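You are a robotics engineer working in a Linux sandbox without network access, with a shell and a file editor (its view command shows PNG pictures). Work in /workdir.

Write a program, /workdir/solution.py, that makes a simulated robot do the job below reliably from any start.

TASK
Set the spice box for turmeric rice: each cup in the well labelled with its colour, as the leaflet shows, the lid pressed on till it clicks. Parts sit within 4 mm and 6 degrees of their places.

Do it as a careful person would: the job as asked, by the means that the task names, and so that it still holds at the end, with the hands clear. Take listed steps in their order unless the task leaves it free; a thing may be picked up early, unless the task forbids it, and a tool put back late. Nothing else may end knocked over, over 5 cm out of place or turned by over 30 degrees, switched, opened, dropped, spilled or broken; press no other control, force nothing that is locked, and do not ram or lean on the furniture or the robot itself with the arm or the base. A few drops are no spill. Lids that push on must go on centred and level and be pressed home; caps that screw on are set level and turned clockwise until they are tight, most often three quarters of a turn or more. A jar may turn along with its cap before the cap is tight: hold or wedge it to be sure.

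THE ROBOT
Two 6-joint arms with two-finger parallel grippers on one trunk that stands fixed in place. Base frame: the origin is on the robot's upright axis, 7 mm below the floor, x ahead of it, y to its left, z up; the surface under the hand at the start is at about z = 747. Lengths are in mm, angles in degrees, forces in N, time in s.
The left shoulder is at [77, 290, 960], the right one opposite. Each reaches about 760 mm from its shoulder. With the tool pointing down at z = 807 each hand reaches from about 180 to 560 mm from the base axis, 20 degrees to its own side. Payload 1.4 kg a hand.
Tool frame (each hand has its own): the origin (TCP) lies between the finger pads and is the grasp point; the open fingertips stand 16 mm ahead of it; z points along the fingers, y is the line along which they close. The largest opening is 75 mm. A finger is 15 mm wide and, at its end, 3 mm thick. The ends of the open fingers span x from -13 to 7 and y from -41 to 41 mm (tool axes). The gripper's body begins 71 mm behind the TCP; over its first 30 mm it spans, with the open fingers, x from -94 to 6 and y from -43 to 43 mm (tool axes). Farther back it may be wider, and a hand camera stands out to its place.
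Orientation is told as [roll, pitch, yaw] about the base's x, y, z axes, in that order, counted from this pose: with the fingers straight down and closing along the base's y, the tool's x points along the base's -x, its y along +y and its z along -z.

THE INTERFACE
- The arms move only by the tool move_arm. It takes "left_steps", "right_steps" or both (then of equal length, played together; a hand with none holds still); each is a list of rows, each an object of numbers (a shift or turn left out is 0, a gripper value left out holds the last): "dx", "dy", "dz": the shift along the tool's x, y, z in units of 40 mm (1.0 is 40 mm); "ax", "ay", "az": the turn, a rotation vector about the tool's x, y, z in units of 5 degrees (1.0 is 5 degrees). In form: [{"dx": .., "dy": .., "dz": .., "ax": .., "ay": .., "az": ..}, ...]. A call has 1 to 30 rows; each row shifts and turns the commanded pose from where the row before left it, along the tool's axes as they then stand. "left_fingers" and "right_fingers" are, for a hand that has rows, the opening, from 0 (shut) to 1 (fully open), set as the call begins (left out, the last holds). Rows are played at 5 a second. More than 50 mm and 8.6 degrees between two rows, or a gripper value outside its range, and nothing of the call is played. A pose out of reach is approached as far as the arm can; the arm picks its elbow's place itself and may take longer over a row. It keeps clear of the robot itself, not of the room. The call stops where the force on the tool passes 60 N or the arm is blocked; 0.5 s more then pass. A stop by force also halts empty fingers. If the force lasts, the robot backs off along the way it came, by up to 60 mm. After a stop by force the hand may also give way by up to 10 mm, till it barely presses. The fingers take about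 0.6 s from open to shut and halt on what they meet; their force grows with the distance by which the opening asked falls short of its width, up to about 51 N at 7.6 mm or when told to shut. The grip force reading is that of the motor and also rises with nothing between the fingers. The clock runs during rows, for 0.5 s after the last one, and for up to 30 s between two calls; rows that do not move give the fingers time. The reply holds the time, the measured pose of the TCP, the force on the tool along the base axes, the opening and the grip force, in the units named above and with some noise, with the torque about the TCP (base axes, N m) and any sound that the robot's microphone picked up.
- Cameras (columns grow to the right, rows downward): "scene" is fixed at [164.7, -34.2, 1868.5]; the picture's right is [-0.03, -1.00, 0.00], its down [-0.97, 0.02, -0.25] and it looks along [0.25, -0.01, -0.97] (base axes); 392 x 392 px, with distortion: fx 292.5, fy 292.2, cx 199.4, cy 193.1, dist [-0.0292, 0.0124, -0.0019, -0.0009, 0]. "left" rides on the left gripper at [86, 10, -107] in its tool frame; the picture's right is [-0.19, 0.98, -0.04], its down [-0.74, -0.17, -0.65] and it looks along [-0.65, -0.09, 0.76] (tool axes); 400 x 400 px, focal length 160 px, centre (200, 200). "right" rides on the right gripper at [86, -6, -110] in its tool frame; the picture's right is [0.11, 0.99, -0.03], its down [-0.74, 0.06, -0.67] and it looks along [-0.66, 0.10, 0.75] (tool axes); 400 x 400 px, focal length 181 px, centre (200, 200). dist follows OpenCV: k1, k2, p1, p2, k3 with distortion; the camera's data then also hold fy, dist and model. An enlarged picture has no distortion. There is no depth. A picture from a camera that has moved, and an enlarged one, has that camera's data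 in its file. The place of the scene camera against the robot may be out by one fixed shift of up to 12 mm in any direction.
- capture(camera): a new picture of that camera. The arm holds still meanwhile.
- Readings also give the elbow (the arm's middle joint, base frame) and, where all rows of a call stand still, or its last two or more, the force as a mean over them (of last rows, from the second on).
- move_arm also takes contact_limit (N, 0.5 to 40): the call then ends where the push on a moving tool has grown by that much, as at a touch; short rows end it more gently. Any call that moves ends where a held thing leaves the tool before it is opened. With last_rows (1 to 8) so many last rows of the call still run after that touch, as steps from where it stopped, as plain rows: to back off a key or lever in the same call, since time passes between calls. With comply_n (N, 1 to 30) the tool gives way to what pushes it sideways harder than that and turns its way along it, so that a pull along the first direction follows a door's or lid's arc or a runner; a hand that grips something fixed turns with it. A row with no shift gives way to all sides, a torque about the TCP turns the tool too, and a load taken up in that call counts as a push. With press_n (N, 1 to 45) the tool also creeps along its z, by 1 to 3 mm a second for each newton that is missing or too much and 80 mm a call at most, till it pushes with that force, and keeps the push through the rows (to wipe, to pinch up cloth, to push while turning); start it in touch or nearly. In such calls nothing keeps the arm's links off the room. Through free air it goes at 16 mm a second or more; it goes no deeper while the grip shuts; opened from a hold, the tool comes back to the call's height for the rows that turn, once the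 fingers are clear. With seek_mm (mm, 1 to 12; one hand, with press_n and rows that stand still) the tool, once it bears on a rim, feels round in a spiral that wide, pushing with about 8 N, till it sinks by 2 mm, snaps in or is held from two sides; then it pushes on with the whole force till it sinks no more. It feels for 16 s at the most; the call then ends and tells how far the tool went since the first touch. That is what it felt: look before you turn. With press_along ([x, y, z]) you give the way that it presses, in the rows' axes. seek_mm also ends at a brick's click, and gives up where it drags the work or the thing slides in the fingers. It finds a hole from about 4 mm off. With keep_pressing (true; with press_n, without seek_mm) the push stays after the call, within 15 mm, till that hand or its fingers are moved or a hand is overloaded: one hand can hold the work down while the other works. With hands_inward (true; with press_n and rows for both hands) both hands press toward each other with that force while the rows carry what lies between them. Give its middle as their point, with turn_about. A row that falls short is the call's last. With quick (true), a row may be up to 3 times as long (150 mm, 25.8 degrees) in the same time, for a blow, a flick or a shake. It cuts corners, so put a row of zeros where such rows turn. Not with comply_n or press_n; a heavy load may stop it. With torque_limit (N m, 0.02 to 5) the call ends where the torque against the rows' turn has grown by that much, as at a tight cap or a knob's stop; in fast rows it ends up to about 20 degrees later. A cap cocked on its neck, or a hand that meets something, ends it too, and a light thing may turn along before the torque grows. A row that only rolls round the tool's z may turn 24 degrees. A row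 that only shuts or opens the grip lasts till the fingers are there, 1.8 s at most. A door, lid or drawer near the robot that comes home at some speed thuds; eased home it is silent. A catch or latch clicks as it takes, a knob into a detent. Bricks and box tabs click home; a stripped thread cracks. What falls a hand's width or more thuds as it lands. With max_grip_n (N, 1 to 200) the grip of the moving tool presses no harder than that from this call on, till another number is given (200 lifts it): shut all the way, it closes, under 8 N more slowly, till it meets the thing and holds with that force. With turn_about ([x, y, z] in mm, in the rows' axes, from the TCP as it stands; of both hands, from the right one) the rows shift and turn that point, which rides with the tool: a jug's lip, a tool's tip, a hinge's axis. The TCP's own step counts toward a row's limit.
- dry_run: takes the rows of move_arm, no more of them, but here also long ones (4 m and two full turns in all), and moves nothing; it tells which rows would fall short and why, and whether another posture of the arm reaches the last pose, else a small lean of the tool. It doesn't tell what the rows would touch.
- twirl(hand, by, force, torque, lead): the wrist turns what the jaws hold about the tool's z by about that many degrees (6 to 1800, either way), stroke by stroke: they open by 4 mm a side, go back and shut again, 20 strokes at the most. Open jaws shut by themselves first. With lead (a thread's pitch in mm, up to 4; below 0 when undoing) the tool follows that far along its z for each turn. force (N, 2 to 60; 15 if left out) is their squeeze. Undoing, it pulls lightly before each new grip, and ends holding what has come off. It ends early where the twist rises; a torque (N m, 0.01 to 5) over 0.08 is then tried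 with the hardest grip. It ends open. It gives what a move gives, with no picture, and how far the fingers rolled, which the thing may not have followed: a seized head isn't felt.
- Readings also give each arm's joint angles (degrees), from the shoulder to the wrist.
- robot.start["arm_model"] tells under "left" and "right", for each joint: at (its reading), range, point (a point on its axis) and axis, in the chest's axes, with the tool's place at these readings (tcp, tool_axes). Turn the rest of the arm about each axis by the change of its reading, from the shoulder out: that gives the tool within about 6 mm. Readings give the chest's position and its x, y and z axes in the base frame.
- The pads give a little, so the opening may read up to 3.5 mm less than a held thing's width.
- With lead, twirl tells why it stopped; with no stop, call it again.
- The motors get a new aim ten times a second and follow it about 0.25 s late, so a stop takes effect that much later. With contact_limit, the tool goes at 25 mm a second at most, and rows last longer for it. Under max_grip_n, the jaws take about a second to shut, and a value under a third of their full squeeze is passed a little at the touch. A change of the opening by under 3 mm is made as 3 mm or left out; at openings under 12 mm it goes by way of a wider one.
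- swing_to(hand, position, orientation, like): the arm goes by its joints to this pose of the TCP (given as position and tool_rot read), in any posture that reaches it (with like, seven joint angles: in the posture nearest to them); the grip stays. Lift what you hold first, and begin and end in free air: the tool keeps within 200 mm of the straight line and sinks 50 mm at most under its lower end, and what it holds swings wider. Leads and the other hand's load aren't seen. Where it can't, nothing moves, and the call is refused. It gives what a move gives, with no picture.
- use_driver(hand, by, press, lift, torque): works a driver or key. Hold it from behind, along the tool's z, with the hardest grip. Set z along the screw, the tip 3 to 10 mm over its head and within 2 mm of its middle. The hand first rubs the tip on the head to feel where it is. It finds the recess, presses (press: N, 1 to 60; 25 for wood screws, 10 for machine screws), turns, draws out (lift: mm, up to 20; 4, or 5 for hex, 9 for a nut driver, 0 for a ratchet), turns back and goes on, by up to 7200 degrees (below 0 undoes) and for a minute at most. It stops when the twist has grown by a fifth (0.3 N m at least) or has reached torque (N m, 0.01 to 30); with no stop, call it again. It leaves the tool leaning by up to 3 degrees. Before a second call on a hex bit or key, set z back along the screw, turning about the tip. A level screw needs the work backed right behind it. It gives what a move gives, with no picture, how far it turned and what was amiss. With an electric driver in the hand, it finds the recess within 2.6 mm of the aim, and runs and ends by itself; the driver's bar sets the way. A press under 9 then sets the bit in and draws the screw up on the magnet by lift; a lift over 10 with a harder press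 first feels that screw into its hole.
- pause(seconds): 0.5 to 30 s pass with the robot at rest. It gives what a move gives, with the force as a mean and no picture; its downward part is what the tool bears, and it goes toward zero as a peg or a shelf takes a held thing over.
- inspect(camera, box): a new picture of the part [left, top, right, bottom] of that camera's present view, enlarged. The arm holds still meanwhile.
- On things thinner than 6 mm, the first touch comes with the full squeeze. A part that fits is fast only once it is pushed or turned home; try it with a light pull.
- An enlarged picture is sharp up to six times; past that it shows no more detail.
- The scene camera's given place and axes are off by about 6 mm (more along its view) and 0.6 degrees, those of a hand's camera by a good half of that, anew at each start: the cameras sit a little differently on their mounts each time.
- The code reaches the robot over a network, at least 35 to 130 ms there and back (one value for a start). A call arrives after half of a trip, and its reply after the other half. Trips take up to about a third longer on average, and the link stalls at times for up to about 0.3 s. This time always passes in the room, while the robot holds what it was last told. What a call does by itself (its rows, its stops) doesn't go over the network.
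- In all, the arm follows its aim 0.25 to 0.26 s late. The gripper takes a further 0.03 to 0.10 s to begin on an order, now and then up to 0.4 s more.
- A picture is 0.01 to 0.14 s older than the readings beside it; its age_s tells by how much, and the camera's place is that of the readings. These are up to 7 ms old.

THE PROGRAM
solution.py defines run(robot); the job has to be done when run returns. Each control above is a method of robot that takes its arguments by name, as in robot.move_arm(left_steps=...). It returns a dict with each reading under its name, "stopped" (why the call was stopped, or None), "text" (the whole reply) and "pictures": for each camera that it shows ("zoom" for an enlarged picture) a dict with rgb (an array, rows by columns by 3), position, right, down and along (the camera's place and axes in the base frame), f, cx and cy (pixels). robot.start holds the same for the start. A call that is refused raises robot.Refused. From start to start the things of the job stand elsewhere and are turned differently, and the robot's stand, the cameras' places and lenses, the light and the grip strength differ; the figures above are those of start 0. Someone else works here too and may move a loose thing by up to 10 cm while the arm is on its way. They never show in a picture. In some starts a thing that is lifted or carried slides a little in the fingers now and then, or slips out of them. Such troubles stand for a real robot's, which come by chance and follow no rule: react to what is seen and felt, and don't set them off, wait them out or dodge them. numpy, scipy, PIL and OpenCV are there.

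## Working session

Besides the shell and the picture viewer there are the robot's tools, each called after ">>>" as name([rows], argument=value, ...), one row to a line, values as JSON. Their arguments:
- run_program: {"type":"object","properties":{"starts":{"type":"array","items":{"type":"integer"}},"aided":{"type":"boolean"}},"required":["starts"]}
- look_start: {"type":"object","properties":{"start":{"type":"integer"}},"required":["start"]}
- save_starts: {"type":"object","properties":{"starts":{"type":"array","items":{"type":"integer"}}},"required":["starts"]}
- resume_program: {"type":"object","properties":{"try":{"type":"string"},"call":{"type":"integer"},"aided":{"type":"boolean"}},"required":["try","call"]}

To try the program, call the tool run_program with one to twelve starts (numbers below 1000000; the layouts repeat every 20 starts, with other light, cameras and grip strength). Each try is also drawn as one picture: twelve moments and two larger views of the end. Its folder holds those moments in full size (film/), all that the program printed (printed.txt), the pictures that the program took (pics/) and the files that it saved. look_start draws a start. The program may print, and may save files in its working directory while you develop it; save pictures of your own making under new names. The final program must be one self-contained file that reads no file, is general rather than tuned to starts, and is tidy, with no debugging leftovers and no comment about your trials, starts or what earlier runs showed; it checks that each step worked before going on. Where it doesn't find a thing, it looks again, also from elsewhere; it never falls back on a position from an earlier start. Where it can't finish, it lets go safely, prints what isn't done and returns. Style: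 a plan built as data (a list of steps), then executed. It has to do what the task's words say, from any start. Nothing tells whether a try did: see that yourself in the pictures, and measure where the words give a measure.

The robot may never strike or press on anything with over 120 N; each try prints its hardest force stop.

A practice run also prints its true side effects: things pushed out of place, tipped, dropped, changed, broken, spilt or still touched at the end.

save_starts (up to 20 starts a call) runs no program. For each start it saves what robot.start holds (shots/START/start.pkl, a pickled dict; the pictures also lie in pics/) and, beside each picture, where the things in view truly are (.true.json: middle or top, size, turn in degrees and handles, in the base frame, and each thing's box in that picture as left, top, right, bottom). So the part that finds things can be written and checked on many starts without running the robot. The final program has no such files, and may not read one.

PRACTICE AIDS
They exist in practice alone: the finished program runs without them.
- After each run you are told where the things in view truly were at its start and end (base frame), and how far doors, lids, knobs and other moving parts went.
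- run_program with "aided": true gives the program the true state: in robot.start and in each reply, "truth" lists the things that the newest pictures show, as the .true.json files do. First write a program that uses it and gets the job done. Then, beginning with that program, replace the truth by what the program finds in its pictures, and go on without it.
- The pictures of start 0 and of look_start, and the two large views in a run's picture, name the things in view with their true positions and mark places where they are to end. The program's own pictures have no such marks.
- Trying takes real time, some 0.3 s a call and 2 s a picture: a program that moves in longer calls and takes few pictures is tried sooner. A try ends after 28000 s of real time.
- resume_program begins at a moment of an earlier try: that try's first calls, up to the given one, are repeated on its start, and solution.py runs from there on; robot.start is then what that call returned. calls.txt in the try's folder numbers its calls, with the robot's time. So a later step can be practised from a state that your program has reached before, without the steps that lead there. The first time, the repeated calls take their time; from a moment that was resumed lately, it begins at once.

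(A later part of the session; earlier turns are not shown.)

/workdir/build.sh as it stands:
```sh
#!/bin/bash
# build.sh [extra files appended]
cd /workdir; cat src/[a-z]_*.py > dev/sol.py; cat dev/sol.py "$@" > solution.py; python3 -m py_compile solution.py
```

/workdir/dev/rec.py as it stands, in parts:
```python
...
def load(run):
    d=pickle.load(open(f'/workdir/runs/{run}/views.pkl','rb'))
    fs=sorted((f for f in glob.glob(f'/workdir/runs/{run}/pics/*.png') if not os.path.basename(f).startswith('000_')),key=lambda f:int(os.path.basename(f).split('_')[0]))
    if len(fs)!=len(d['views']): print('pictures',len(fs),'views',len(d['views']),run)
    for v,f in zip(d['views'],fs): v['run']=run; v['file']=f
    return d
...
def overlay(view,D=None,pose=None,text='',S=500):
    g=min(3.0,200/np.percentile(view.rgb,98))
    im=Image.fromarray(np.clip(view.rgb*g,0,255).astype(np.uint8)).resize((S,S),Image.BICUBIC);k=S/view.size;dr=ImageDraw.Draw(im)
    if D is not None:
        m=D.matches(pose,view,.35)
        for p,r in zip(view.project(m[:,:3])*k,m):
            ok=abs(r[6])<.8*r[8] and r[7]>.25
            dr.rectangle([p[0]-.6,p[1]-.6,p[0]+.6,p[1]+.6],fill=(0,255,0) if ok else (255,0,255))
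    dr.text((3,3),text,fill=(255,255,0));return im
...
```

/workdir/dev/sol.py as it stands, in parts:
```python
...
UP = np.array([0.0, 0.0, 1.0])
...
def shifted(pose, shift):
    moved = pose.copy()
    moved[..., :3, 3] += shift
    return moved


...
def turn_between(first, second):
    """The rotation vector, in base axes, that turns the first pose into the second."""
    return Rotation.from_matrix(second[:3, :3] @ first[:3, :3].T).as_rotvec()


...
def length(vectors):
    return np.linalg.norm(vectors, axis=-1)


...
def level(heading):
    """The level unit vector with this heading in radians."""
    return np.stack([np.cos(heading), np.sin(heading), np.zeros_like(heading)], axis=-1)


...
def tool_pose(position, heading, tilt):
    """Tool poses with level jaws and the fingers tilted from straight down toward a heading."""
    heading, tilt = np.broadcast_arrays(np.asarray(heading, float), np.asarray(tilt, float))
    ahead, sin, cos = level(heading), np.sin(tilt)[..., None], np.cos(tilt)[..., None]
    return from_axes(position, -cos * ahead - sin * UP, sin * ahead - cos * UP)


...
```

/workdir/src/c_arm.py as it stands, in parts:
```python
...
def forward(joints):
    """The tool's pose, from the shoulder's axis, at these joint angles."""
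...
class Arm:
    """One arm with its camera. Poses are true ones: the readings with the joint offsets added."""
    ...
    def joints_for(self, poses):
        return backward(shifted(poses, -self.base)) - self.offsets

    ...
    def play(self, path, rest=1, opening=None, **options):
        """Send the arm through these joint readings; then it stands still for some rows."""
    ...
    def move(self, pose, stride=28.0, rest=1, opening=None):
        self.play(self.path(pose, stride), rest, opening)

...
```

```bash
cd /workdir && sed -i 's/ok=abs(r\[6\])<.8\*r\[8\]/ok=abs(r[6])<D.lenience*r[8]/' dev/rec.py && python3 dev/rec.py 3 600 014_start11 651 014_start17 624 014_start4 388 014_start8 753 1026 1296
```

```text
(no output)
```

View /tmp/m.png

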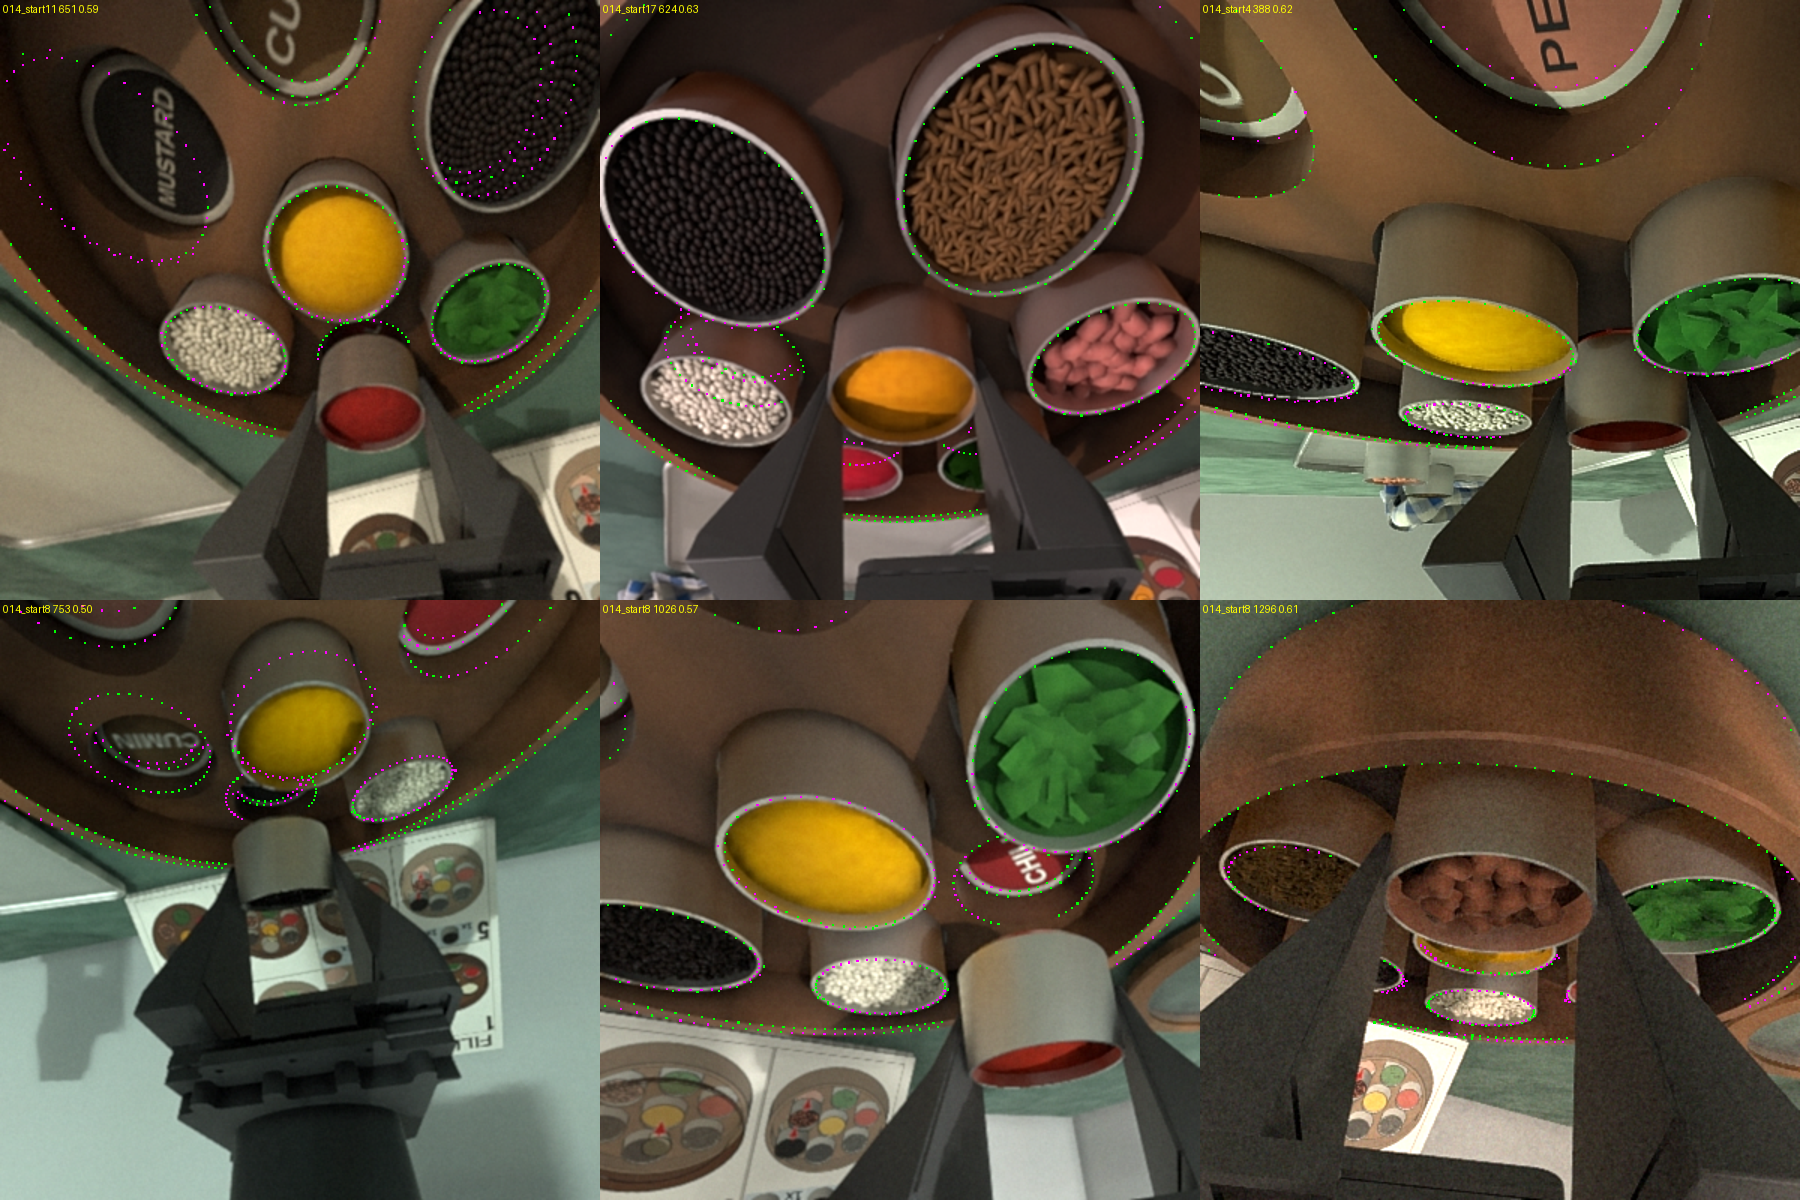

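```bash
cd /workdir && L(){ awk -v a=$2 -v b=$3 '{n=substr($1,2)+0} n>=a&&n<=b' runs/$1/log.txt | grep -v -E "${4:-NOTHING}" | cut -c1-${5:-140}; }; L 014_start12 121 121 '!!' 600;  echo; L 014_start11 128 137; echo; L 014_start17 192 200; echo; L 014_start8 948 956; echo; L 014_start10 140 155 'see_'; echo; L 014_start11 352 364 see_; echo;  L 014_start8 1160 1177 see_; echo; L 014_start10 535 590 'see_|TRUTH'
```

```text
[121]    REPLY move_arm None ["left hand out of reach, approached as far as the arm can: row 4 (row 4: the arm would meet the robot's body; short by 4.0 mm and 0.0 degrees)"]
[121] >> recover .

[128]    let_go done None
[129]    see_box box sup 0.88/821 at [448.6 169.5 747. ] lean 0.0
[130]    see_cup cup sup 0.96/154 at [449.3 169.3 759.3] lean 0.1
[130]    is_seated ('turmeric', True, array([ 0.8 , -0.19,  0.32]))
[130]    seat_cup done None
[130]    place_cup done None
[130] >> place_cup .
[130] >> take . urad dal (right, 17.00, 0.52) 0.42 [608.4 -52.4 749.1] . 34.65 48.07 60.07 25
[134]    see_cup cup sup 0.86/187 at [620.7 -44.9 750.4] lean 0.6
[136]    settle right err [-5.43 -1.47 -8.62] rot [-0.24  0.96  0.17]
[137]    see_cup cup sup 0.85/187 at [623.  -42.8 752.5] lean 0.8
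[137]   !! take the fingers did not get round the part cup sup 0.85/187 at [623.  -42.8 752.5] lean 0.8
[137]   !! place_cup the fingers did not get round the part cup sup 0.85/187 at [623.  -42.8 752.5] lean 0.8
[137] >> recover .

[192]    see_cup cup sup 0.94/177 at [ 579.  -343.8  755. ] lean 0.6
[193]    settle right err [0.12 0.37 2.47] rot [-0.03 -0.09 -0.1 ]
[194]    see_cup cup sup 0.94/173 at [ 578.5 -343.6  754.3] lean 0.6
[196]    settle right err [1.11 0.96 2.64] rot [-0.03 -0.09 -0.1 ]
[197]    see_cup cup sup 0.95/173 at [ 578.3 -343.1  754.2] lean 0.6
[199]    settle right err [-1.78  0.16 -4.69] rot [0.01 0.41 0.  ]
[200]    see_cup cup sup 0.93/171 at [ 578.5 -343.4  754.4] lean 0.6
[200]   !! take the fingers did not get round the part cup sup 0.93/171 at [ 578.5 -343.4  754.4] lean 0.6
[200]   !! place_cup the fingers did not get round the part cup sup 0.93/171 at [ 578.5 -343.4  754.4] lean 0.6
[200] >> recover .

[950]    see_cup cup sup 0.91/186 at [ 571.9 -348.3  739.6] lean 0.6
[952]    settle right err [-0.46  0.46 -2.43] rot [0.05 0.36 0.04]
[953]    see_cup cup sup 0.91/186 at [ 571.4 -347.9  739.5] lean 0.7
[955]    settle right err [-4.43  1.39 -8.8 ] rot [0.03 1.07 0.12]
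[956]    see_cup cup sup 0.88/186 at [ 571.9 -347.9  740. ] lean 0.6
[956]   !! take the fingers did not get round the part cup sup 0.88/186 at [ 571.9 -347.9  740. ] lean 0.6
[956]   !! place_cup the fingers did not get round the part cup sup 0.88/186 at [ 571.9 -347.9  740. ] lean 0.6
[956] >> recover .

[140]    offset_from_seat [ 1.03  0.51 17.78]  lag [-1.5 -1.1 -3.4]
[142]       TRUTH urad dal cup [573.0, 31.0, 770.0] tilt 0 yaw -178.0
[143]    offset_from_seat [-0.96 -0.7  11.3 ]  lag [-0.6 -0.3  0.3]
[145]       TRUTH urad dal cup [576.0, 33.0, 771.0] tilt 0 yaw -178.0
[146]    offset_from_seat [ 1.9   1.05 11.61]  lag [-2.5 -1.1 -3.4]
[148]       TRUTH urad dal cup [575.0, 32.0, 769.0] tilt 0 yaw -178.0
[149]    offset_from_seat [ 0.96  0.29 10.32]  lag [-3.2 -1.8 -5.4]
[152]    offset_from_seat [2.93 1.96 9.31]  lag [-3.6 -1.9 -8.4]
[152]    steer_in done None
[155]    offset_from_seat [ 0.83  0.11 10.17]  lag [ -0.5   0.7 -12.1]
[155]   !! seat_cup the cup did not go down into its well box sup 0.87/402 at [544.5 -29.3 732.9] lean 0.2
[155]   !! place_cup the cup did not go down into its well box sup 0.87/402 at [544.5 -29.3 732.9] lean 0.2
[155] >> recover .

[352]    offset_from_seat [-0.33  0.23 18.41]  lag [ 0.1 -0.6  0.8]
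[354]       TRUTH mustard seed cup [414.0, 124.0, 794.0] tilt 0 yaw 94.0
[355]    offset_from_seat [-0.69 -0.32 15.69]  lag [0.4 0.1 0. ]
[357]       TRUTH mustard seed cup [415.0, 126.0, 796.0] tilt 0 yaw 94.0
[358]    offset_from_seat [ 0.82  1.47 17.79]  lag [-0.5 -1.4 -2.2]
[360]       TRUTH mustard seed cup [413.0, 123.0, 788.0] tilt 1 yaw 94.0
[361]    offset_from_seat [-1.27 -1.32  9.83]  lag [ 0.6 -0.   3. ]
[361]    steer_in done None
[363]       TRUTH mustard seed cup [415.0, 125.0, 784.0] tilt 0 yaw 94.0
[364]    offset_from_seat [0.74 0.   5.35]  lag [-0.9 -1.7 -7.2]
[364]   !! seat_cup the cup did not go down into its well box sup 0.79/243 at [447.1 170.6 745.7] lean 0.1
[364]   !! place_cup the cup did not go down into its well box sup 0.79/243 at [447.1 170.6 745.7] lean 0.1
[364] >> recover .

[1161]       TRUTH cumin cup [585.0, -18.0, 792.0] tilt 1 yaw -1.0
[1162]    offset_from_seat [ 4.96 -3.19 21.82]  lag [-2.8 -0.3 -3.9]
[1164]       TRUTH cumin cup [580.0, -15.0, 786.0] tilt 1 yaw -1.0
[1165]    offset_from_seat [-0.42 -0.12 14.86]  lag [-1.7 -0.9 -2.8]
[1168]    offset_from_seat [-0.63  0.18 14.47]  lag [-0.8 -0.8 -5.3]
[1170]       TRUTH cumin cup [582.0, -17.0, 786.0] tilt 1 yaw -1.0
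[1171]    offset_from_seat [ 2.6  -1.9  15.43]  lag [-3.4  0.7 -9.7]
[1173]       TRUTH cumin cup [578.0, -14.0, 777.0] tilt 1 yaw -1.0
[1174]    offset_from_seat [-1.47  0.66  6.93]  lag [-1.7  0.2 -1.8]
[1174]    steer_in done None
[1176]       TRUTH cumin cup [580.0, -15.0, 777.0] tilt 1 yaw -1.0
[1177]    offset_from_seat [ 0.87 -0.08  6.58]  lag [-1.8  0.7 -9.1]
[1177]   !! seat_cup the cup did not go down into its well box sup 0.71/351 at [583.   50.  737.8] lean 0.2
[1177]   !! place_cup the cup did not go down into its well box sup 0.71/351 at [583.   50.  737.8] lean 0.2
[1177] >> recover .

[537]    settle left err [ 0.59  0.21 -0.91] rot [-0.04 -0.04 -0.08]
[537] >> steer_in . left [ 0.   0.  44.5] . 5.45
[539]    offset_from_seat [ 0.68  0.66 10.54]  lag [-0.8  0.   1.1]
[542]    offset_from_seat [ 0.69 -0.35  9.85]  lag [-1.1  0.1 -0.4]
[545]    offset_from_seat [ 0.59 -0.29  9.91]  lag [-1.7  0.4 -2.4]
[548]    offset_from_seat [ 0.37 -1.29  8.17]  lag [-1.9  1.7 -4.3]
[551]    offset_from_seat [ 0.42 -1.49  5.33]  lag [-2.7  2.1 -1.8]
[554]    offset_from_seat [-0.11 -1.01  3.74]  lag [-2.8  2.7 -3.6]
[557]    offset_from_seat [ 0.54 -1.21  3.47]  lag [-4.   2.9 -6.7]
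[560]    offset_from_seat [ 0.58 -1.21  3.43]  lag [-4.7  3.6 -6.7]
[563]    offset_from_seat [ 0.29 -1.    3.43]  lag [-4.7  4.5 -6.6]
[566]    offset_from_seat [ 0.32 -0.99  3.42]  lag [-5.   5.1 -6.7]
[569]    offset_from_seat [ 0.25 -0.95  3.42]  lag [-5.1  5.8 -6.7]
[572]    offset_from_seat [ 0.08 -0.93  3.55]  lag [-5.2  6.1 -6.7]
[575]    offset_from_seat [-0.03 -0.92  3.69]  lag [-5.7  6.7 -6.8]
[578]    offset_from_seat [-0.06 -0.96  4.  ]  lag [-5.1  7.5 -7. ]
[581]    offset_from_seat [-0.76 -0.53  5.52]  lag [0.9 1.2 3. ]
[584]    offset_from_seat [-0.28 -0.75  5.79]  lag [ 0.2  0.8 -0.6]
[587]    offset_from_seat [ 0.36 -1.21  3.99]  lag [-0.   1.5 -1.9]
[590]    offset_from_seat [ 0.57 -1.33  3.74]  lag [-0.4  2.5 -5.2]
```

```bash
cd /workdir && cat > dev/L <<'E'
#!/bin/bash
awk -v a=$2 -v b=$3 '{n=substr($1,2)+0} n>=a&&n<=b' /workdir/runs/$1/log.txt | grep -v -E "${4:-NOTHING}" | sed 's/   */ /g' | cut -c1-${5:-130}
E
chmod +x dev/L; dev/L 014_start7 437 460 '!!'; echo; dev/L 014_start17 403 412 '!!'; echo; dev/L 014_start8 1378 1383 '!!'; echo;  dev/L 014_start11 263 272 '!!';  dev/L 014_start13 88 99 '!!'; python3 dev/rec.py 3 400 014_start7 441 451 014_start17 407
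```

```text
[437] shut (45.2, 'size', np.float64(46.4))
[438] see_cup cup sup 0.89/186 at [ 521.8 -167.9 743.3] lean 0.2
[438] see_held top in tool [-1.63 0.19 -2.17] lean 0.2
[440] settle right err [ 0.69 -0.2 1.11] rot [ 0.04 -0.14 -0.01]
[441] TRUTH cumin cup [521.0, -176.0, 791.0] tilt 0 yaw 167.0
[441] >> recover .
[443] >> find_box .
[445] TRUTH cumin cup [520.0, -217.0, 869.0] tilt 0 yaw 162.0
[445] wooden_rounds [array([544. , 48. , 790.66]), array([ 536. , -196. , 790.66])]
[446] fit_box_near box sup 0.78/497 at [537.1 69.6 736.7] lean 0.6
[446] find_box (array([537.15, 69.55, 736.68]), array([542., 64., 740.]))
[448] TRUTH cumin cup [350.0, -5.0, 869.0] tilt 0 yaw -164.0
[448] recover done None
[448] >> place_cup .
[448] >> set_down . cumin [320. 55. 742.3] 0.94
[451] TRUTH cumin cup [323.0, 51.0, 769.0] tilt 1 yaw -155.0
[451] >> recover .
[453] >> find_box .
[455] TRUTH cumin cup [520.0, -216.0, 874.0] tilt 1 yaw 161.0
[455] wooden_rounds [array([544. , 48. , 790.66]), array([ 532. , -204. , 790.66])]
[456] fit_box_near box sup 0.80/505 at [537.1 69.8 736.4] lean 0.6
[456] find_box (array([537.1 , 69.84, 736.41]), array([542., 64., 740.]))
[458] TRUTH cumin cup [348.0, -6.0, 868.0] tilt 1 yaw -164.0
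[458] recover done None
[458] >> place_cup .
[458] >> set_down . cumin [320. 55. 742.3] 0.94

[403] see_box box sup 0.71/603 at [432.9 39.8 751.9] lean 0.1
[404] see_cup cup sup 0.99/154 at [457.8 -24.9 765.5] lean 0.1
[404] is_seated ('chilli powder', True, array([-0.49, 0.18, 0.42]))
[404] seat_cup done None
[404] place_cup done None
[404] >> place_cup .
[404] >> take . cumin (right, 17.00, 0.37) 0.14 [ 494.3 -237.7 756.2] . 37.68 52.27 64.27 25
[407] TRUTH cumin cup [577.0, -278.0, 772.0] tilt 0 yaw -90.0
[407] >> recover .
[408] >> find_lid .
[411] wooden_rounds [array([396. , 384. , 767.94])]
[411] wooden_rounds [array([428. , 88. , 767.94]), array([772. , -72. , 767.94])]
[412] find_lid ('lid sup 0.81/320 at [397. 384.6 755. ] lean 0.8', array([-8.96, 7.6 , 6.01]))
[412] >> find_box .

[1379] TRUTH peanut cup [330.0, -21.0, 860.0] tilt 1 yaw 0.0
[1379] recover done None
[1379] >> place_cup .
[1379] >> set_down . peanut [345. -35. 736.8] 0.75
[1382] TRUTH peanut cup [343.0, -39.0, 778.0] tilt 2 yaw -2.0
[1382] see_cup cup sup 0.93/186 at [345.3 -37.3 758. ] lean 1.7
[1382] see_held top in tool [ 1.58 0.29 10.87] lean 1.7
[1383] REPLY move_arm stopped in row 2 (right hand): the held thing left the tool; the commanded pose is now the measured one ['st
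[1383] END real 2337 s

[263] see_cup cup sup 0.94/186 at [481. -24.5 748.6] lean 0.2
[264] shut (47.0, 'size', np.float64(48.1))
[265] see_cup cup sup 0.95/186 at [481. -24.2 748.5] lean 0.2
[265] see_held top in tool [-7.39 -0.13 -2.54] lean 0.2
[266] REPLY move_arm stopped in row 6 (right hand): the held thing left the tool; the commanded pose is now the measured one ['sto
[266] >> recover .
[268] >> find_lid .
[271] TRUTH mustard seed cup [484.0, -13.0, 771.0] tilt 0 yaw 68.0
[271] wooden_rounds [array([424. , 528. , 759.62])]
[271] wooden_rounds [array([728. , 296. , 759.62]), array([760. , 176. , 759.62])]
[272] find_lid ('lid sup 0.78/320 at [428.4 528.5 745.1] lean 0.4', array([14.44, -5.5 , -4.88]))
[272] >> find_box .
[88] see_cup cup sup 0.99/186 at [321.8 -60.8 732.4] lean 0.5
[89] shut (45.9, 'size', np.float64(46.6))
[90] see_cup cup sup 0.98/186 at [321. -61.2 732.7] lean 0.1
[90] see_held top in tool [-5.12 -0.62 -0.81] lean 0.1
[91] REPLY move_arm stopped in row 6 (left hand): the held thing left the tool; the commanded pose is now the measured one ['stopp
[91] >> recover .
[93] >> find_lid .
[95] TRUTH turmeric cup [324.0, -57.0, 751.0] tilt 0 yaw 118.0
[95] wooden_rounds [array([492. , 388. , 744.23])]
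[95] wooden_rounds [array([592. , 64. , 744.23]), array([740. , 52. , 744.23])]
[96] find_lid ('lid sup 0.92/320 at [494.6 387.8 730.5] lean 0.7', array([-3.37, 3.79, -3.48]))
[96] >> find_box .
[98] wooden_rounds [array([572. , 80. , 779.7]), array([772. , -24. , 779.7])]
[99] fit_box_near box sup 0.95/839 at [577.1 75.8 729.7] lean 0.2
[99] find_box (array([577.06, 75.81, 729.7 ]), array([580., 77., 734.]))
```

View /tmp/m.png

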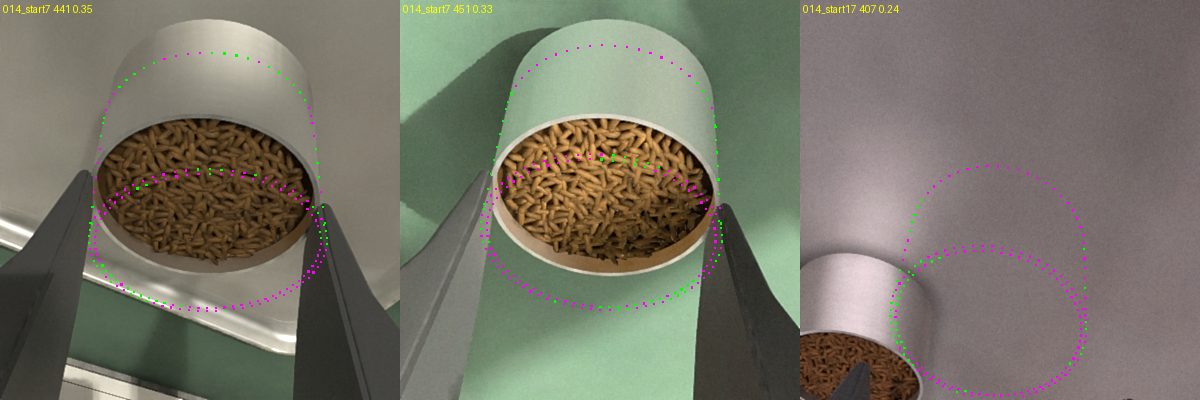

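```bash
cd /workdir && cat > dev/t10.py <<'E'
from rec import *
import matplotlib; matplotlib.use('Agg'); import matplotlib.pyplot as plt
runs=sys.argv[1:]
fig,ax=plt.subplots(len(runs),4,figsize=(20,4.2*len(runs)))
for r,spec in enumerate(runs):
    run,arm=spec.split(':')
    P=[p for p in pickle.load(open(f'/workdir/runs/{run}/views.pkl','rb'))['plays'] if p['arm']==arm]
    rows=[]
    for a,b in zip(P,P[1:]):
        if 'settle' in b['who'] or ('steer_in' in b['who'] and abs((forward(b['goal'])-forward(b['joints']))[2,3])<3):
            rows.append(np.r_[np.degrees(b['joints']-a['joints']),np.degrees(b['aim']-b['joints']),np.degrees(b['aim']-a['aim']),length(forward(b['joints'])[:2,3])])
    R=np.array(rows)
    for j in range(4):
        x=np.sign(R[:,j])*np.abs(R[:,j])**.5
        sc=ax[r,j].scatter(x,R[:,6+j],c=R[:,18],cmap='jet',s=14,vmin=300,vmax=680);ax[r,j].set_title(f'{spec} j{j} lag vs sqrt(moved)');ax[r,j].grid();ax[r,j].set_xlim(-3,3)
plt.tight_layout();plt.savefig('/tmp/m.png',dpi=80)
E
python3 dev/t10.py 014_start8:left 014_start10:right 014_start11:right 014_start13:left
```

```text
Traceback (most recent call last):
  File "/workdir/dev/t10.py", line 2, in <module>
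    import matplotlib; matplotlib.use('Agg'); import matplotlib.pyplot as plt
    ^^^^^^^^^^^^^^^^^
ModuleNotFoundError: No module named 'matplotlib'
```

View /tmp/m.png

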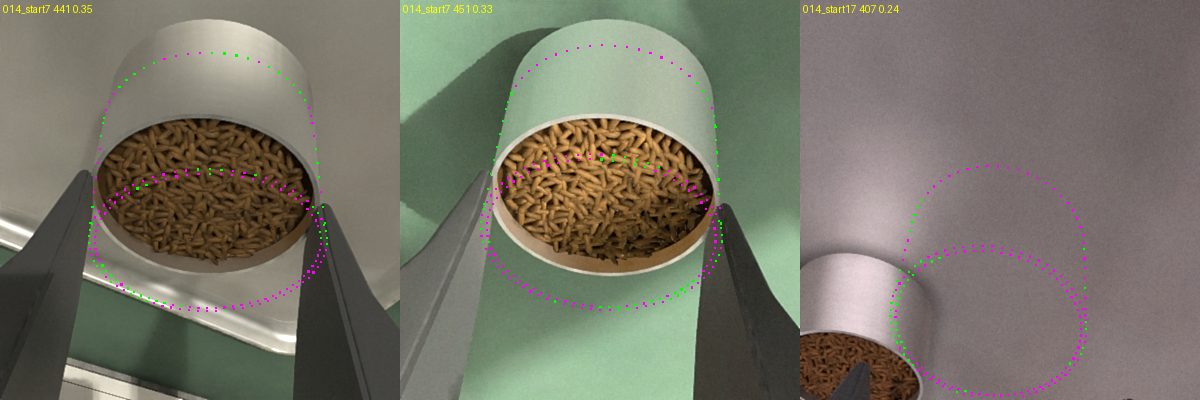

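```bash
cd /workdir && cat > dev/t10.py <<'E'
from rec import *
runs=sys.argv[1:];S=380
im=Image.new('RGB',(4*S,S*len(runs)),'white');dr=ImageDraw.Draw(im)
for r,spec in enumerate(runs):
    run,arm=spec.split(':')
    P=[p for p in pickle.load(open(f'/workdir/runs/{run}/views.pkl','rb'))['plays'] if p['arm']==arm]
    rows=[]
    for a,b in zip(P,P[1:]):
        if 'settle' in b['who'] or ('steer_in' in b['who'] and abs((forward(b['goal'])-forward(b['joints']))[2,3])<3):
            rows.append(np.r_[np.degrees(b['joints']-a['joints']),np.degrees(b['aim']-b['joints']),np.degrees(b['aim']-a['aim']),length(forward(b['joints'])[:2,3])])
    R=np.array(rows)
    for j in range(4):
        ox,oy=j*S+S/2,r*S+S/2
        for k in (-1,-.5,0,.5,1): dr.line([ox-S/2+5,oy-k*S/3.2,ox+S/2-5,oy-k*S/3.2],fill=(0,0,0) if k==0 else (200,200,200))
        for k in (-2,-1,0,1,2): dr.line([ox+k*S/6.2,oy-S/2+5,ox+k*S/6.2,oy+S/2-5],fill=(0,0,0) if k==0 else (200,200,200))
        x=np.clip(np.sign(R[:,j])*np.abs(R[:,j])**.5,-3,3)
        for a,b,c in zip(x,R[:,6+j],np.clip((R[:,18]-330)/300,0,1)):
            px,py=ox+a*S/6.2,oy-np.clip(b,-1.55,1.55)*S/3.2;dr.ellipse([px-2,py-2,px+2,py+2],fill=(int(255*c),int(200*(1-abs(2*c-1))),int(255*(1-c))))
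        dr.text((j*S+6,r*S+4),f'{spec} j{j}',fill='black')
im.save('/tmp/m.png')
E
python3 dev/t10.py 014_start8:left 014_start10:right 014_start11:right 014_start13:left
```

```text
(no output)
```

View /tmp/m.png

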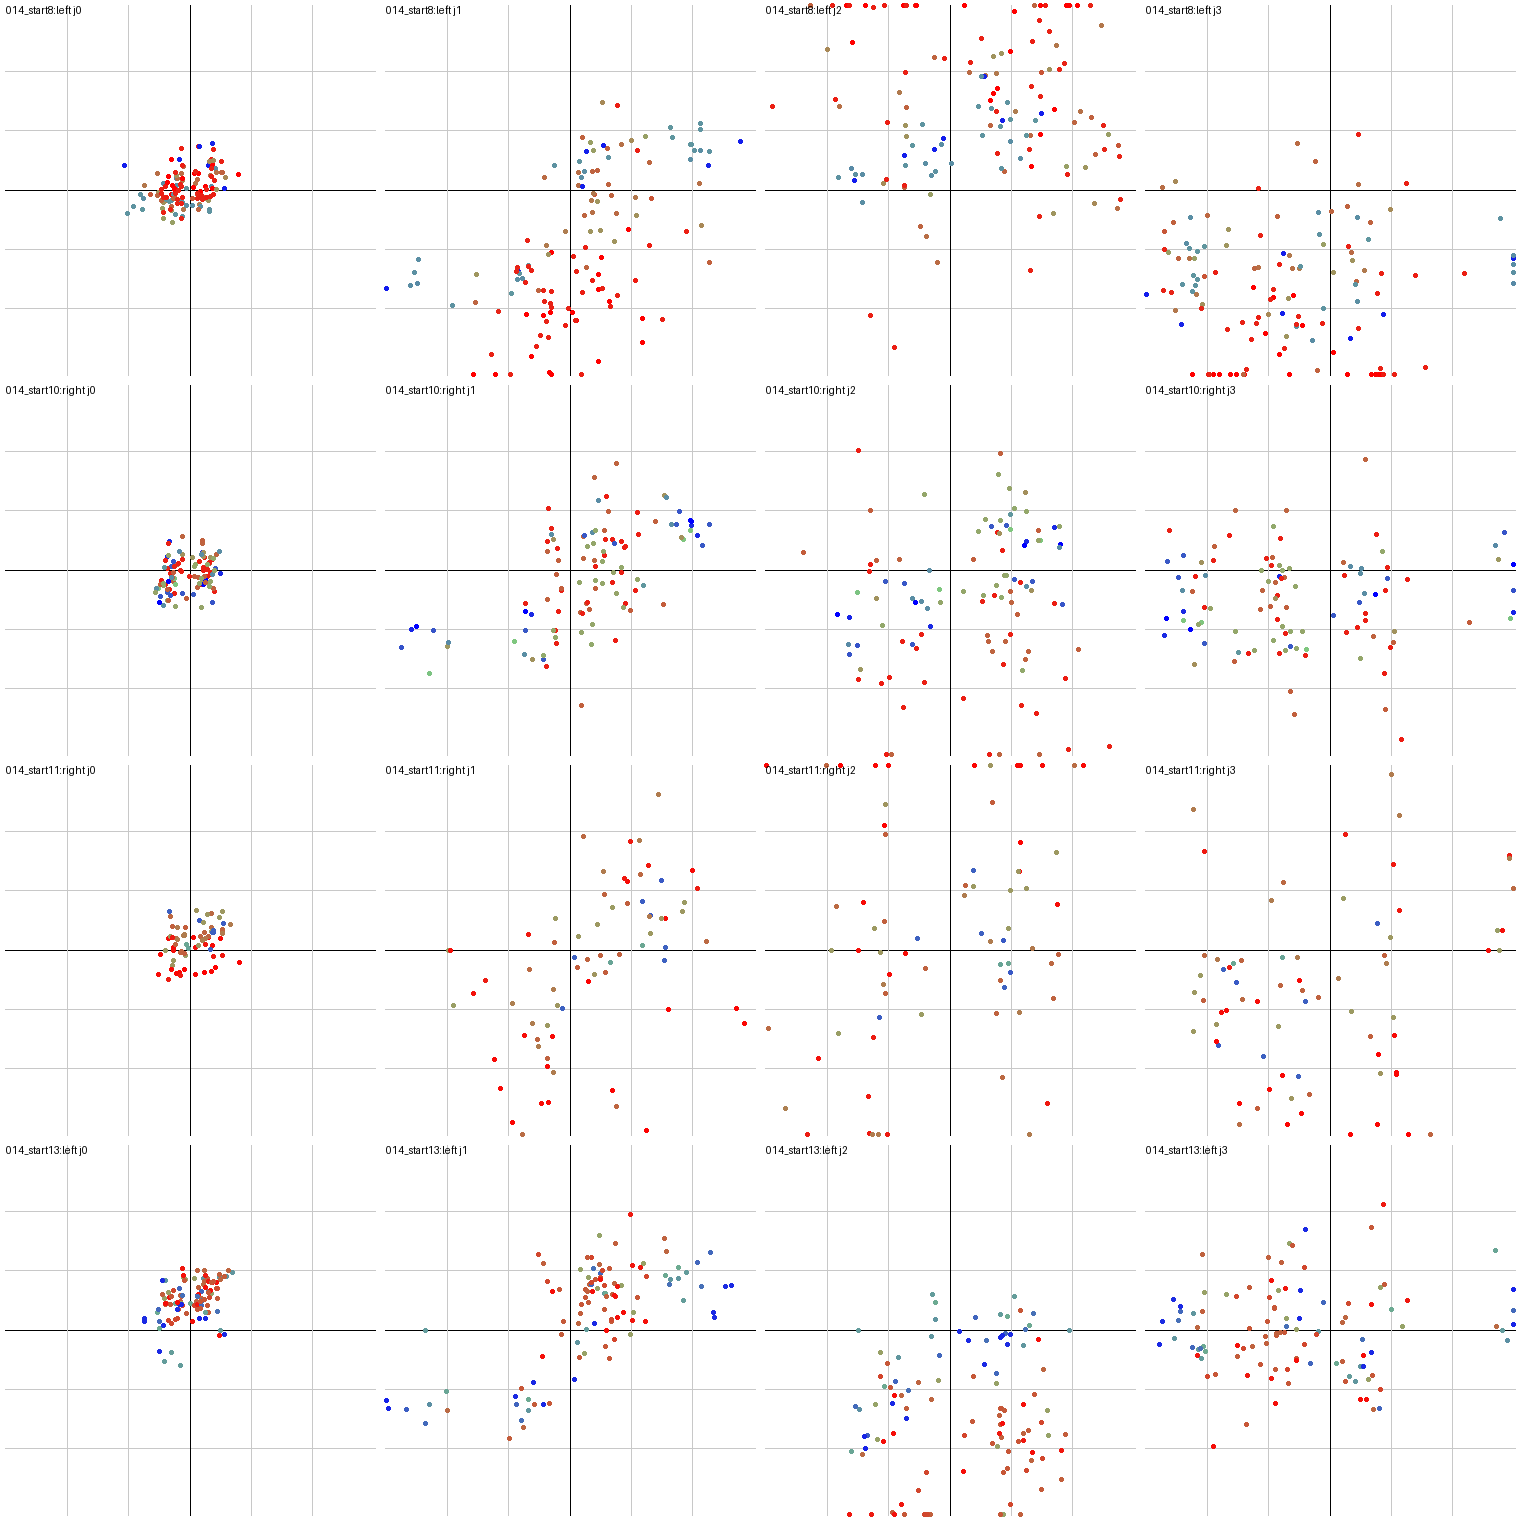

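```bash
cd /workdir && cat > dev/t11.py <<'E'
from rec import *
run,a,b=sys.argv[1],int(sys.argv[2]),int(sys.argv[3])
for p in pickle.load(open(f'/workdir/runs/{run}/views.pkl','rb'))['plays']:
    if a<=p['n']<=b:
        def rz(j): P=forward(j); return np.array([length(P[:2,3]),P[2,3],np.degrees(j[1:4].sum())])
        print(p['n'],'goal',rz(p['goal']),'aim',rz(p['aim'])-rz(p['goal']),'at',rz(p['joints'])-rz(p['goal']),'J aim',np.degrees(p['aim'][1:4]),'at',np.degrees(p['joints'][1:4]),p['force'])
E
python3 dev/t11.py 014_start8 945 957; echo; python3 dev/t11.py 014_start11 131 137; echo; python3 dev/t11.py 014_start11 345 364;echo;  python3 dev/t11.py 014_start8 1135 1177; grep -n -m3 -A3 '^955' runs/014_start8/calls.txt | cut -c1-400; python3 -c "
import pickle;s=pickle.load(open('shots/0/start.pkl','rb'));print({k:v for k,v in s.items() if 'left' in k})"
```

```text
945 goal [ 490.67 -172.36  166.51] aim [ 0.84 -3.15 -0.04] at [ 5.32  2.56 -1.24] J aim [55.87 52.54 58.04] at [55.26 52.42 57.58] [-3.2  2.2  0.4]
946 goal [ 490.22 -113.47  166.51] aim [ 1.95 -0.17 -0.4 ] at [ 0.07 -4.83  0.26] J aim [51.64 46.03 68.44] at [52.11 46.19 68.46] [ 0.4 -0.7 -1.8]
947 goal [240.84  22.27 174.7 ] aim [ 0.56 -1.57 -0.04] at [ 2.31 -1.47 -0.01] J aim [-2.06 92.01 84.7 ] at [-1.64 91.59 84.75] [2.1 1.  1. ]
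948 goal [ 514.83 -109.78  167.64] aim [-0.07 -2.23  0.04] at [-0.29  0.38 -0.24] J aim [62.6  24.99 80.09] at [61.94 25.68 79.79] [-0.2 -0.4 -0.4]
949 goal [ 515.1  -125.01  167.64] aim [-0.92 -3.84  0.2 ] at [-1.35 -2.19  0.06] J aim [62.57 28.85 76.41] at [62.1 29.4 76.2] [ 3.  -0.6  0.3]
951 goal [ 514.33 -155.27  167.64] aim [-1.34 -3.81  0.2 ] at [ 0.77  0.97 -0.44] J aim [63.08 34.75 70.  ] at [62.62 34.58 70.  ] [0.2 0.4 0.2]
952 goal [ 514.33 -155.27  167.64] aim [-1.96 -4.57  0.55] at [-0.47 -2.43  0.37] J aim [63.45 34.2  70.53] at [63.62 33.39 70.99] [-9.4  1.   0.8]
954 goal [ 514.17 -180.36  167.64] aim [-2.22 -4.55  0.55] at [ 0.88 -0.74  0.37] J aim [64.89 37.16 66.13] at [65.46 35.16 67.38] [0.4 0.2 1.3]
955 goal [ 514.17 -180.36  167.64] aim [-3.02 -3.96  0.25] at [-4.41 -8.84  1.07] J aim [64.14 38.51 65.24] at [65.23 37.49 65.99] [ 4.2 -0.7 -1.2]
957 goal [ 513.05 -109.79  167.64] aim [ 1.12  4.64 -0.76] at [ 0.3   2.19 -0.43] J aim [60.74 27.03 79.11] at [60.98 27.12 79.11] [-14.7   0.   -2.5]

131 goal [233.96  22.2  176.82] aim [-1.23 -1.56  0.19] at [ 0.83 -1.3  -0.1 ] J aim [-1.78 92.   86.78] at [-1.6  91.73 86.59] [2.1 0.8 0.8]
132 goal [610.53 -98.9  146.13] aim [-0.02 -3.36  0.28] at [ 0.58 -1.9  -0.15] J aim [66.71 19.24 60.46] at [66.06 20.33 59.59] [-13.9  -7.4  -0.3]
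133 goal [ 610.69 -113.98  146.13] aim [ 0.06 -1.5   0.08] at [0.41 1.18 0.15] J aim [66.08 23.55 56.58] at [66.46 22.18 57.65] [ 0.9 -0.2  1.3]
135 goal [ 623.04 -142.62  146.13] aim [-0.04 -1.54  0.08] at [ 1.41  1.72 -0.15] J aim [73.92 14.52 57.77] at [74.54 12.63 58.82] [ 1.6 -0.4  0.5]
136 goal [ 623.04 -142.62  146.13] aim [-1.28 -2.92  0.2 ] at [-3.38 -8.88  0.97] J aim [73.27 16.08 56.97] at [73.99 15.7  57.41] [ 3.6  1.5 -1.1]

345 goal [ 556.99 -119.85  155.32] aim [ 2.03  2.02 -0.53] at [ 0.31  0.55 -0.18] J aim [58.09 36.79 59.91] at [58.03 37.16 59.96] [-2.2 -4.  -1. ]
348 goal [ 556.95 -145.15  155.39] aim [ 2.12  2.02 -0.53] at [ 1.16  5.05 -0.47] J aim [59.31 40.25 55.3 ] at [58.91 40.29 55.73] [ 0.4  0.5 -0.1]
349 goal [ 556.95 -145.15  155.39] aim [ 1.18 -2.02 -0.16] at [-1.62 -0.85  0.24] J aim [59.7  40.33 55.19] at [59.23 40.86 55.53] [-3.  -2.6 -1.3]
350 goal [ 556.95 -145.15  155.39] aim [ 2.47 -1.34 -0.35] at [ 0.53 -1.15  0.18] J aim [59.84 39.95 55.24] at [59.88 39.71 55.98] [-5.  -4.9 -2.4]
353 goal [ 557.01 -148.65  155.39] aim [ 2.49 -1.34 -0.35] at [-0.   -0.15  0.36] J aim [60.07 40.32 54.65] at [60.12 39.77 55.86] [-3.1 -2.3 -0.7]
356 goal [ 557.57 -148.82  155.39] aim [ 3.43  0.39 -0.51] at [1.59 2.32 0.17] J aim [60.26 39.63 54.99] at [60.45 38.65 56.45] [-3.4 -3.1 -0.9]
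359 goal [ 556.27 -151.11  155.39] aim [ 3.44  2.05 -0.71] at [-0.24 -3.19  0.45] J aim [59.62 41.05 54.  ] at [60.24 40.79 54.82] [-2.2 -1.9 -1.3]
362 goal [ 556.04 -167.05  155.91] aim [ 2.45 -1.39 -0.35] at [ 1.91  7.65 -0.61] J aim [61.63 41.45 52.48] at [60.51 41.59 53.21] [-3.6 -3.6  1.4]

1135 goal [ 605.01 -154.88  149.11] aim [ 2.29  4.8  -0.98] at [-1.79 -3.02  0.25] J aim [67.98 27.34 52.81] at [68.63 27.41 53.32] [ 5.6 -3.1 -1.1]
1136 goal [ 605.01 -154.88  149.11] aim [ 3.69  7.24 -1.18] at [ 0.03  1.68 -0.08] J aim [68.2  26.42 53.31] at [68.69 26.33 54.01] [-5.5  3.4 -1.2]
1139 goal [ 604.98 -160.31  149.09] aim [ 3.75  7.24 -1.18] at [ 0.29  4.11 -0.17] J aim [68.42 27.24 52.25] at [68.72 26.99 53.2 ] [ 3.  -1.1 -0.6]
1142 goal [ 604.66 -162.37  149.08] aim [ 4.73 10.93 -1.54] at [ 0.71  3.47 -0.24] J aim [68.   27.84 51.71] at [68.77 27.54 52.52] [ 5.  -1.8 -0.9]
1145 goal [ 604.45 -162.37  149.06] aim [ 4.73 10.93 -1.54] at [ 0.84  3.37 -0.23] J aim [67.88 28.07 51.57] at [68.74 27.63 52.47] [ 3.3 -2.4 -0.1]
1148 goal [ 604.3  -162.37  149.04] aim [ 4.73 10.93 -1.54] at [ 0.87  3.27 -0.31] J aim [67.79 28.25 51.47] at [68.52 28.12 52.09] [ 6.3 -2.6 -1.6]
1151 goal [ 604.26 -165.87  149.04] aim [ 3.8   7.23 -1.18] at [ 1.16  5.77 -0.31] J aim [68.33 28.69 50.84] at [68.68 28.03 52.02] [-4.   2.5 -1. ]
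1154 goal [ 603.81 -165.88  149.05] aim [ 4.81 10.98 -1.54] at [ 0.6   2.58 -0.44] J aim [67.78 29.07 50.66] at [68.2  29.75 50.65] [ 4.7 -1.4 -0.3]
1157 goal [ 604.58 -169.38  149.05] aim [ 5.48  9.45 -1.54] at [ 2.58  7.48 -0.77] J aim [68.7  28.4  50.42] at [68.79 28.38 51.11] [-14.3   9.1  -0.7]
1160 goal [ 607.85 -155.88  148.18] aim [ 5.39 12.93 -1.7 ] at [ 2.46  3.78 -0.61] J aim [67.54 27.21 51.72] at [68.48 27.03 52.06] [ 3.3 -2.2 -1.3]
1163 goal [ 603.24 -161.88  148.18] aim [ 4.71 11.   -1.54] at [ 1.69  3.28 -0.31] J aim [65.89 32.21 48.54] at [66.95 31.41 49.51] [ 4.6 -2.9 -1.6]
1166 goal [ 603.5  -165.38  148.19] aim [ 3.79  7.32 -1.18] at [ 0.66  5.48 -0.1 ] J aim [66.59 32.34 48.07] at [67.04 31.47 49.58] [-3.8  1.7 -0.4]
1169 goal [ 604.03 -168.89  148.19] aim [ 5.48  9.49 -1.54] at [ 3.36  9.69 -0.94] J aim [67.05 31.89 47.71] at [67.06 31.57 48.61] [-0.4 -0.6 -1.4]
1172 goal [ 601.49 -168.9   148.19] aim [ 4.82 10.97 -1.54] at [ 1.74  1.9  -0.24] J aim [65.7  34.2  46.75] at [66.94 33.34 47.67] [ 5.2 -2.6 -1.7]
1175 goal [ 603.05 -177.04  148.06] aim [ 5.63  9.43 -1.54] at [ 2.16  8.94 -0.56] J aim [67.07 33.77 45.69] at [67.15 33.34 47.01] [-4.7  1.9 -0.8]
955:955 930.9 s move_arm
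956-956 931.0 s inspect
957-957 933.9 s move_arm
958-958 937.0 s move_arm
{'left_position': [302.8, 138.0, 974.5], 'left_tool_rot': [-0.2, 0.1, -0.2], 'left_contact_force': [0.1, 0.7, -0.2], 'left_wrist_torque': [-0.02, 0.01, 0.03], 'left_width': 75.1, 'left_grip_force': 0.1, 'left_joint angles': [29.3, 12.5, 0.0, 91.9, 75.6, 89.7, 29.2], 'left_elbow': [127.3, 262.0, 1217.9]}
```

```bash
cd /workdir && cat > dev/e8.py <<'E'

def run(robot):
    global JOINT_FRICTION
    np.set_printoptions(suppress=True,precision=2,linewidth=200)
    arm=Arm(robot,'right'); rng=np.random.default_rng(1)
    base=np.radians([.15,-.5,.5,-.33,.3,.3])
    def dither(g,amp,n,hold,low):
        return [g+base*amp*a*(-1)**k for k,a in enumerate(np.linspace(1,low,n)) for _ in range(hold)]+[g]
    schemes={'none':(0,None),'stat.7':(.7,None),'d1x8':(0,(1,8,1,.3)),'d1.5x8':(0,(1.5,8,1,.3)),'d2x10':(0,(2,10,1,.2)),'d1x6h2':(0,(1,6,2,.4)),'d1.4x7h2':(0,(1.4,7,2,.3))}
    steps=rng.uniform(-1.5,1.5,(10,3))
    for reach,tilt in ((430,12),(600,33)):
        home=tool_pose(arm.base+reach*level(np.array(.1))-70*UP,.1,np.radians(tilt))
        arm.move(home)
        for name,(st,d) in schemes.items():
            JOINT_FRICTION=np.abs(base)*st;E=[]
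            for s in steps:
                P=shifted(home,s);g=arm.joints_for(P)
                arm.play(dither(g,*d) if d else [g],rest=1)
                E.append(np.r_[(arm.pose-P)[:3,3],np.degrees(turn_between(P,arm.pose))[:2]])
            E=np.array(E)[1:];print(reach,name.ljust(9),'mean',E.mean(0),'sd',E.std(0))
E
./build.sh dev/e8.py
```

```text
(no output)
```

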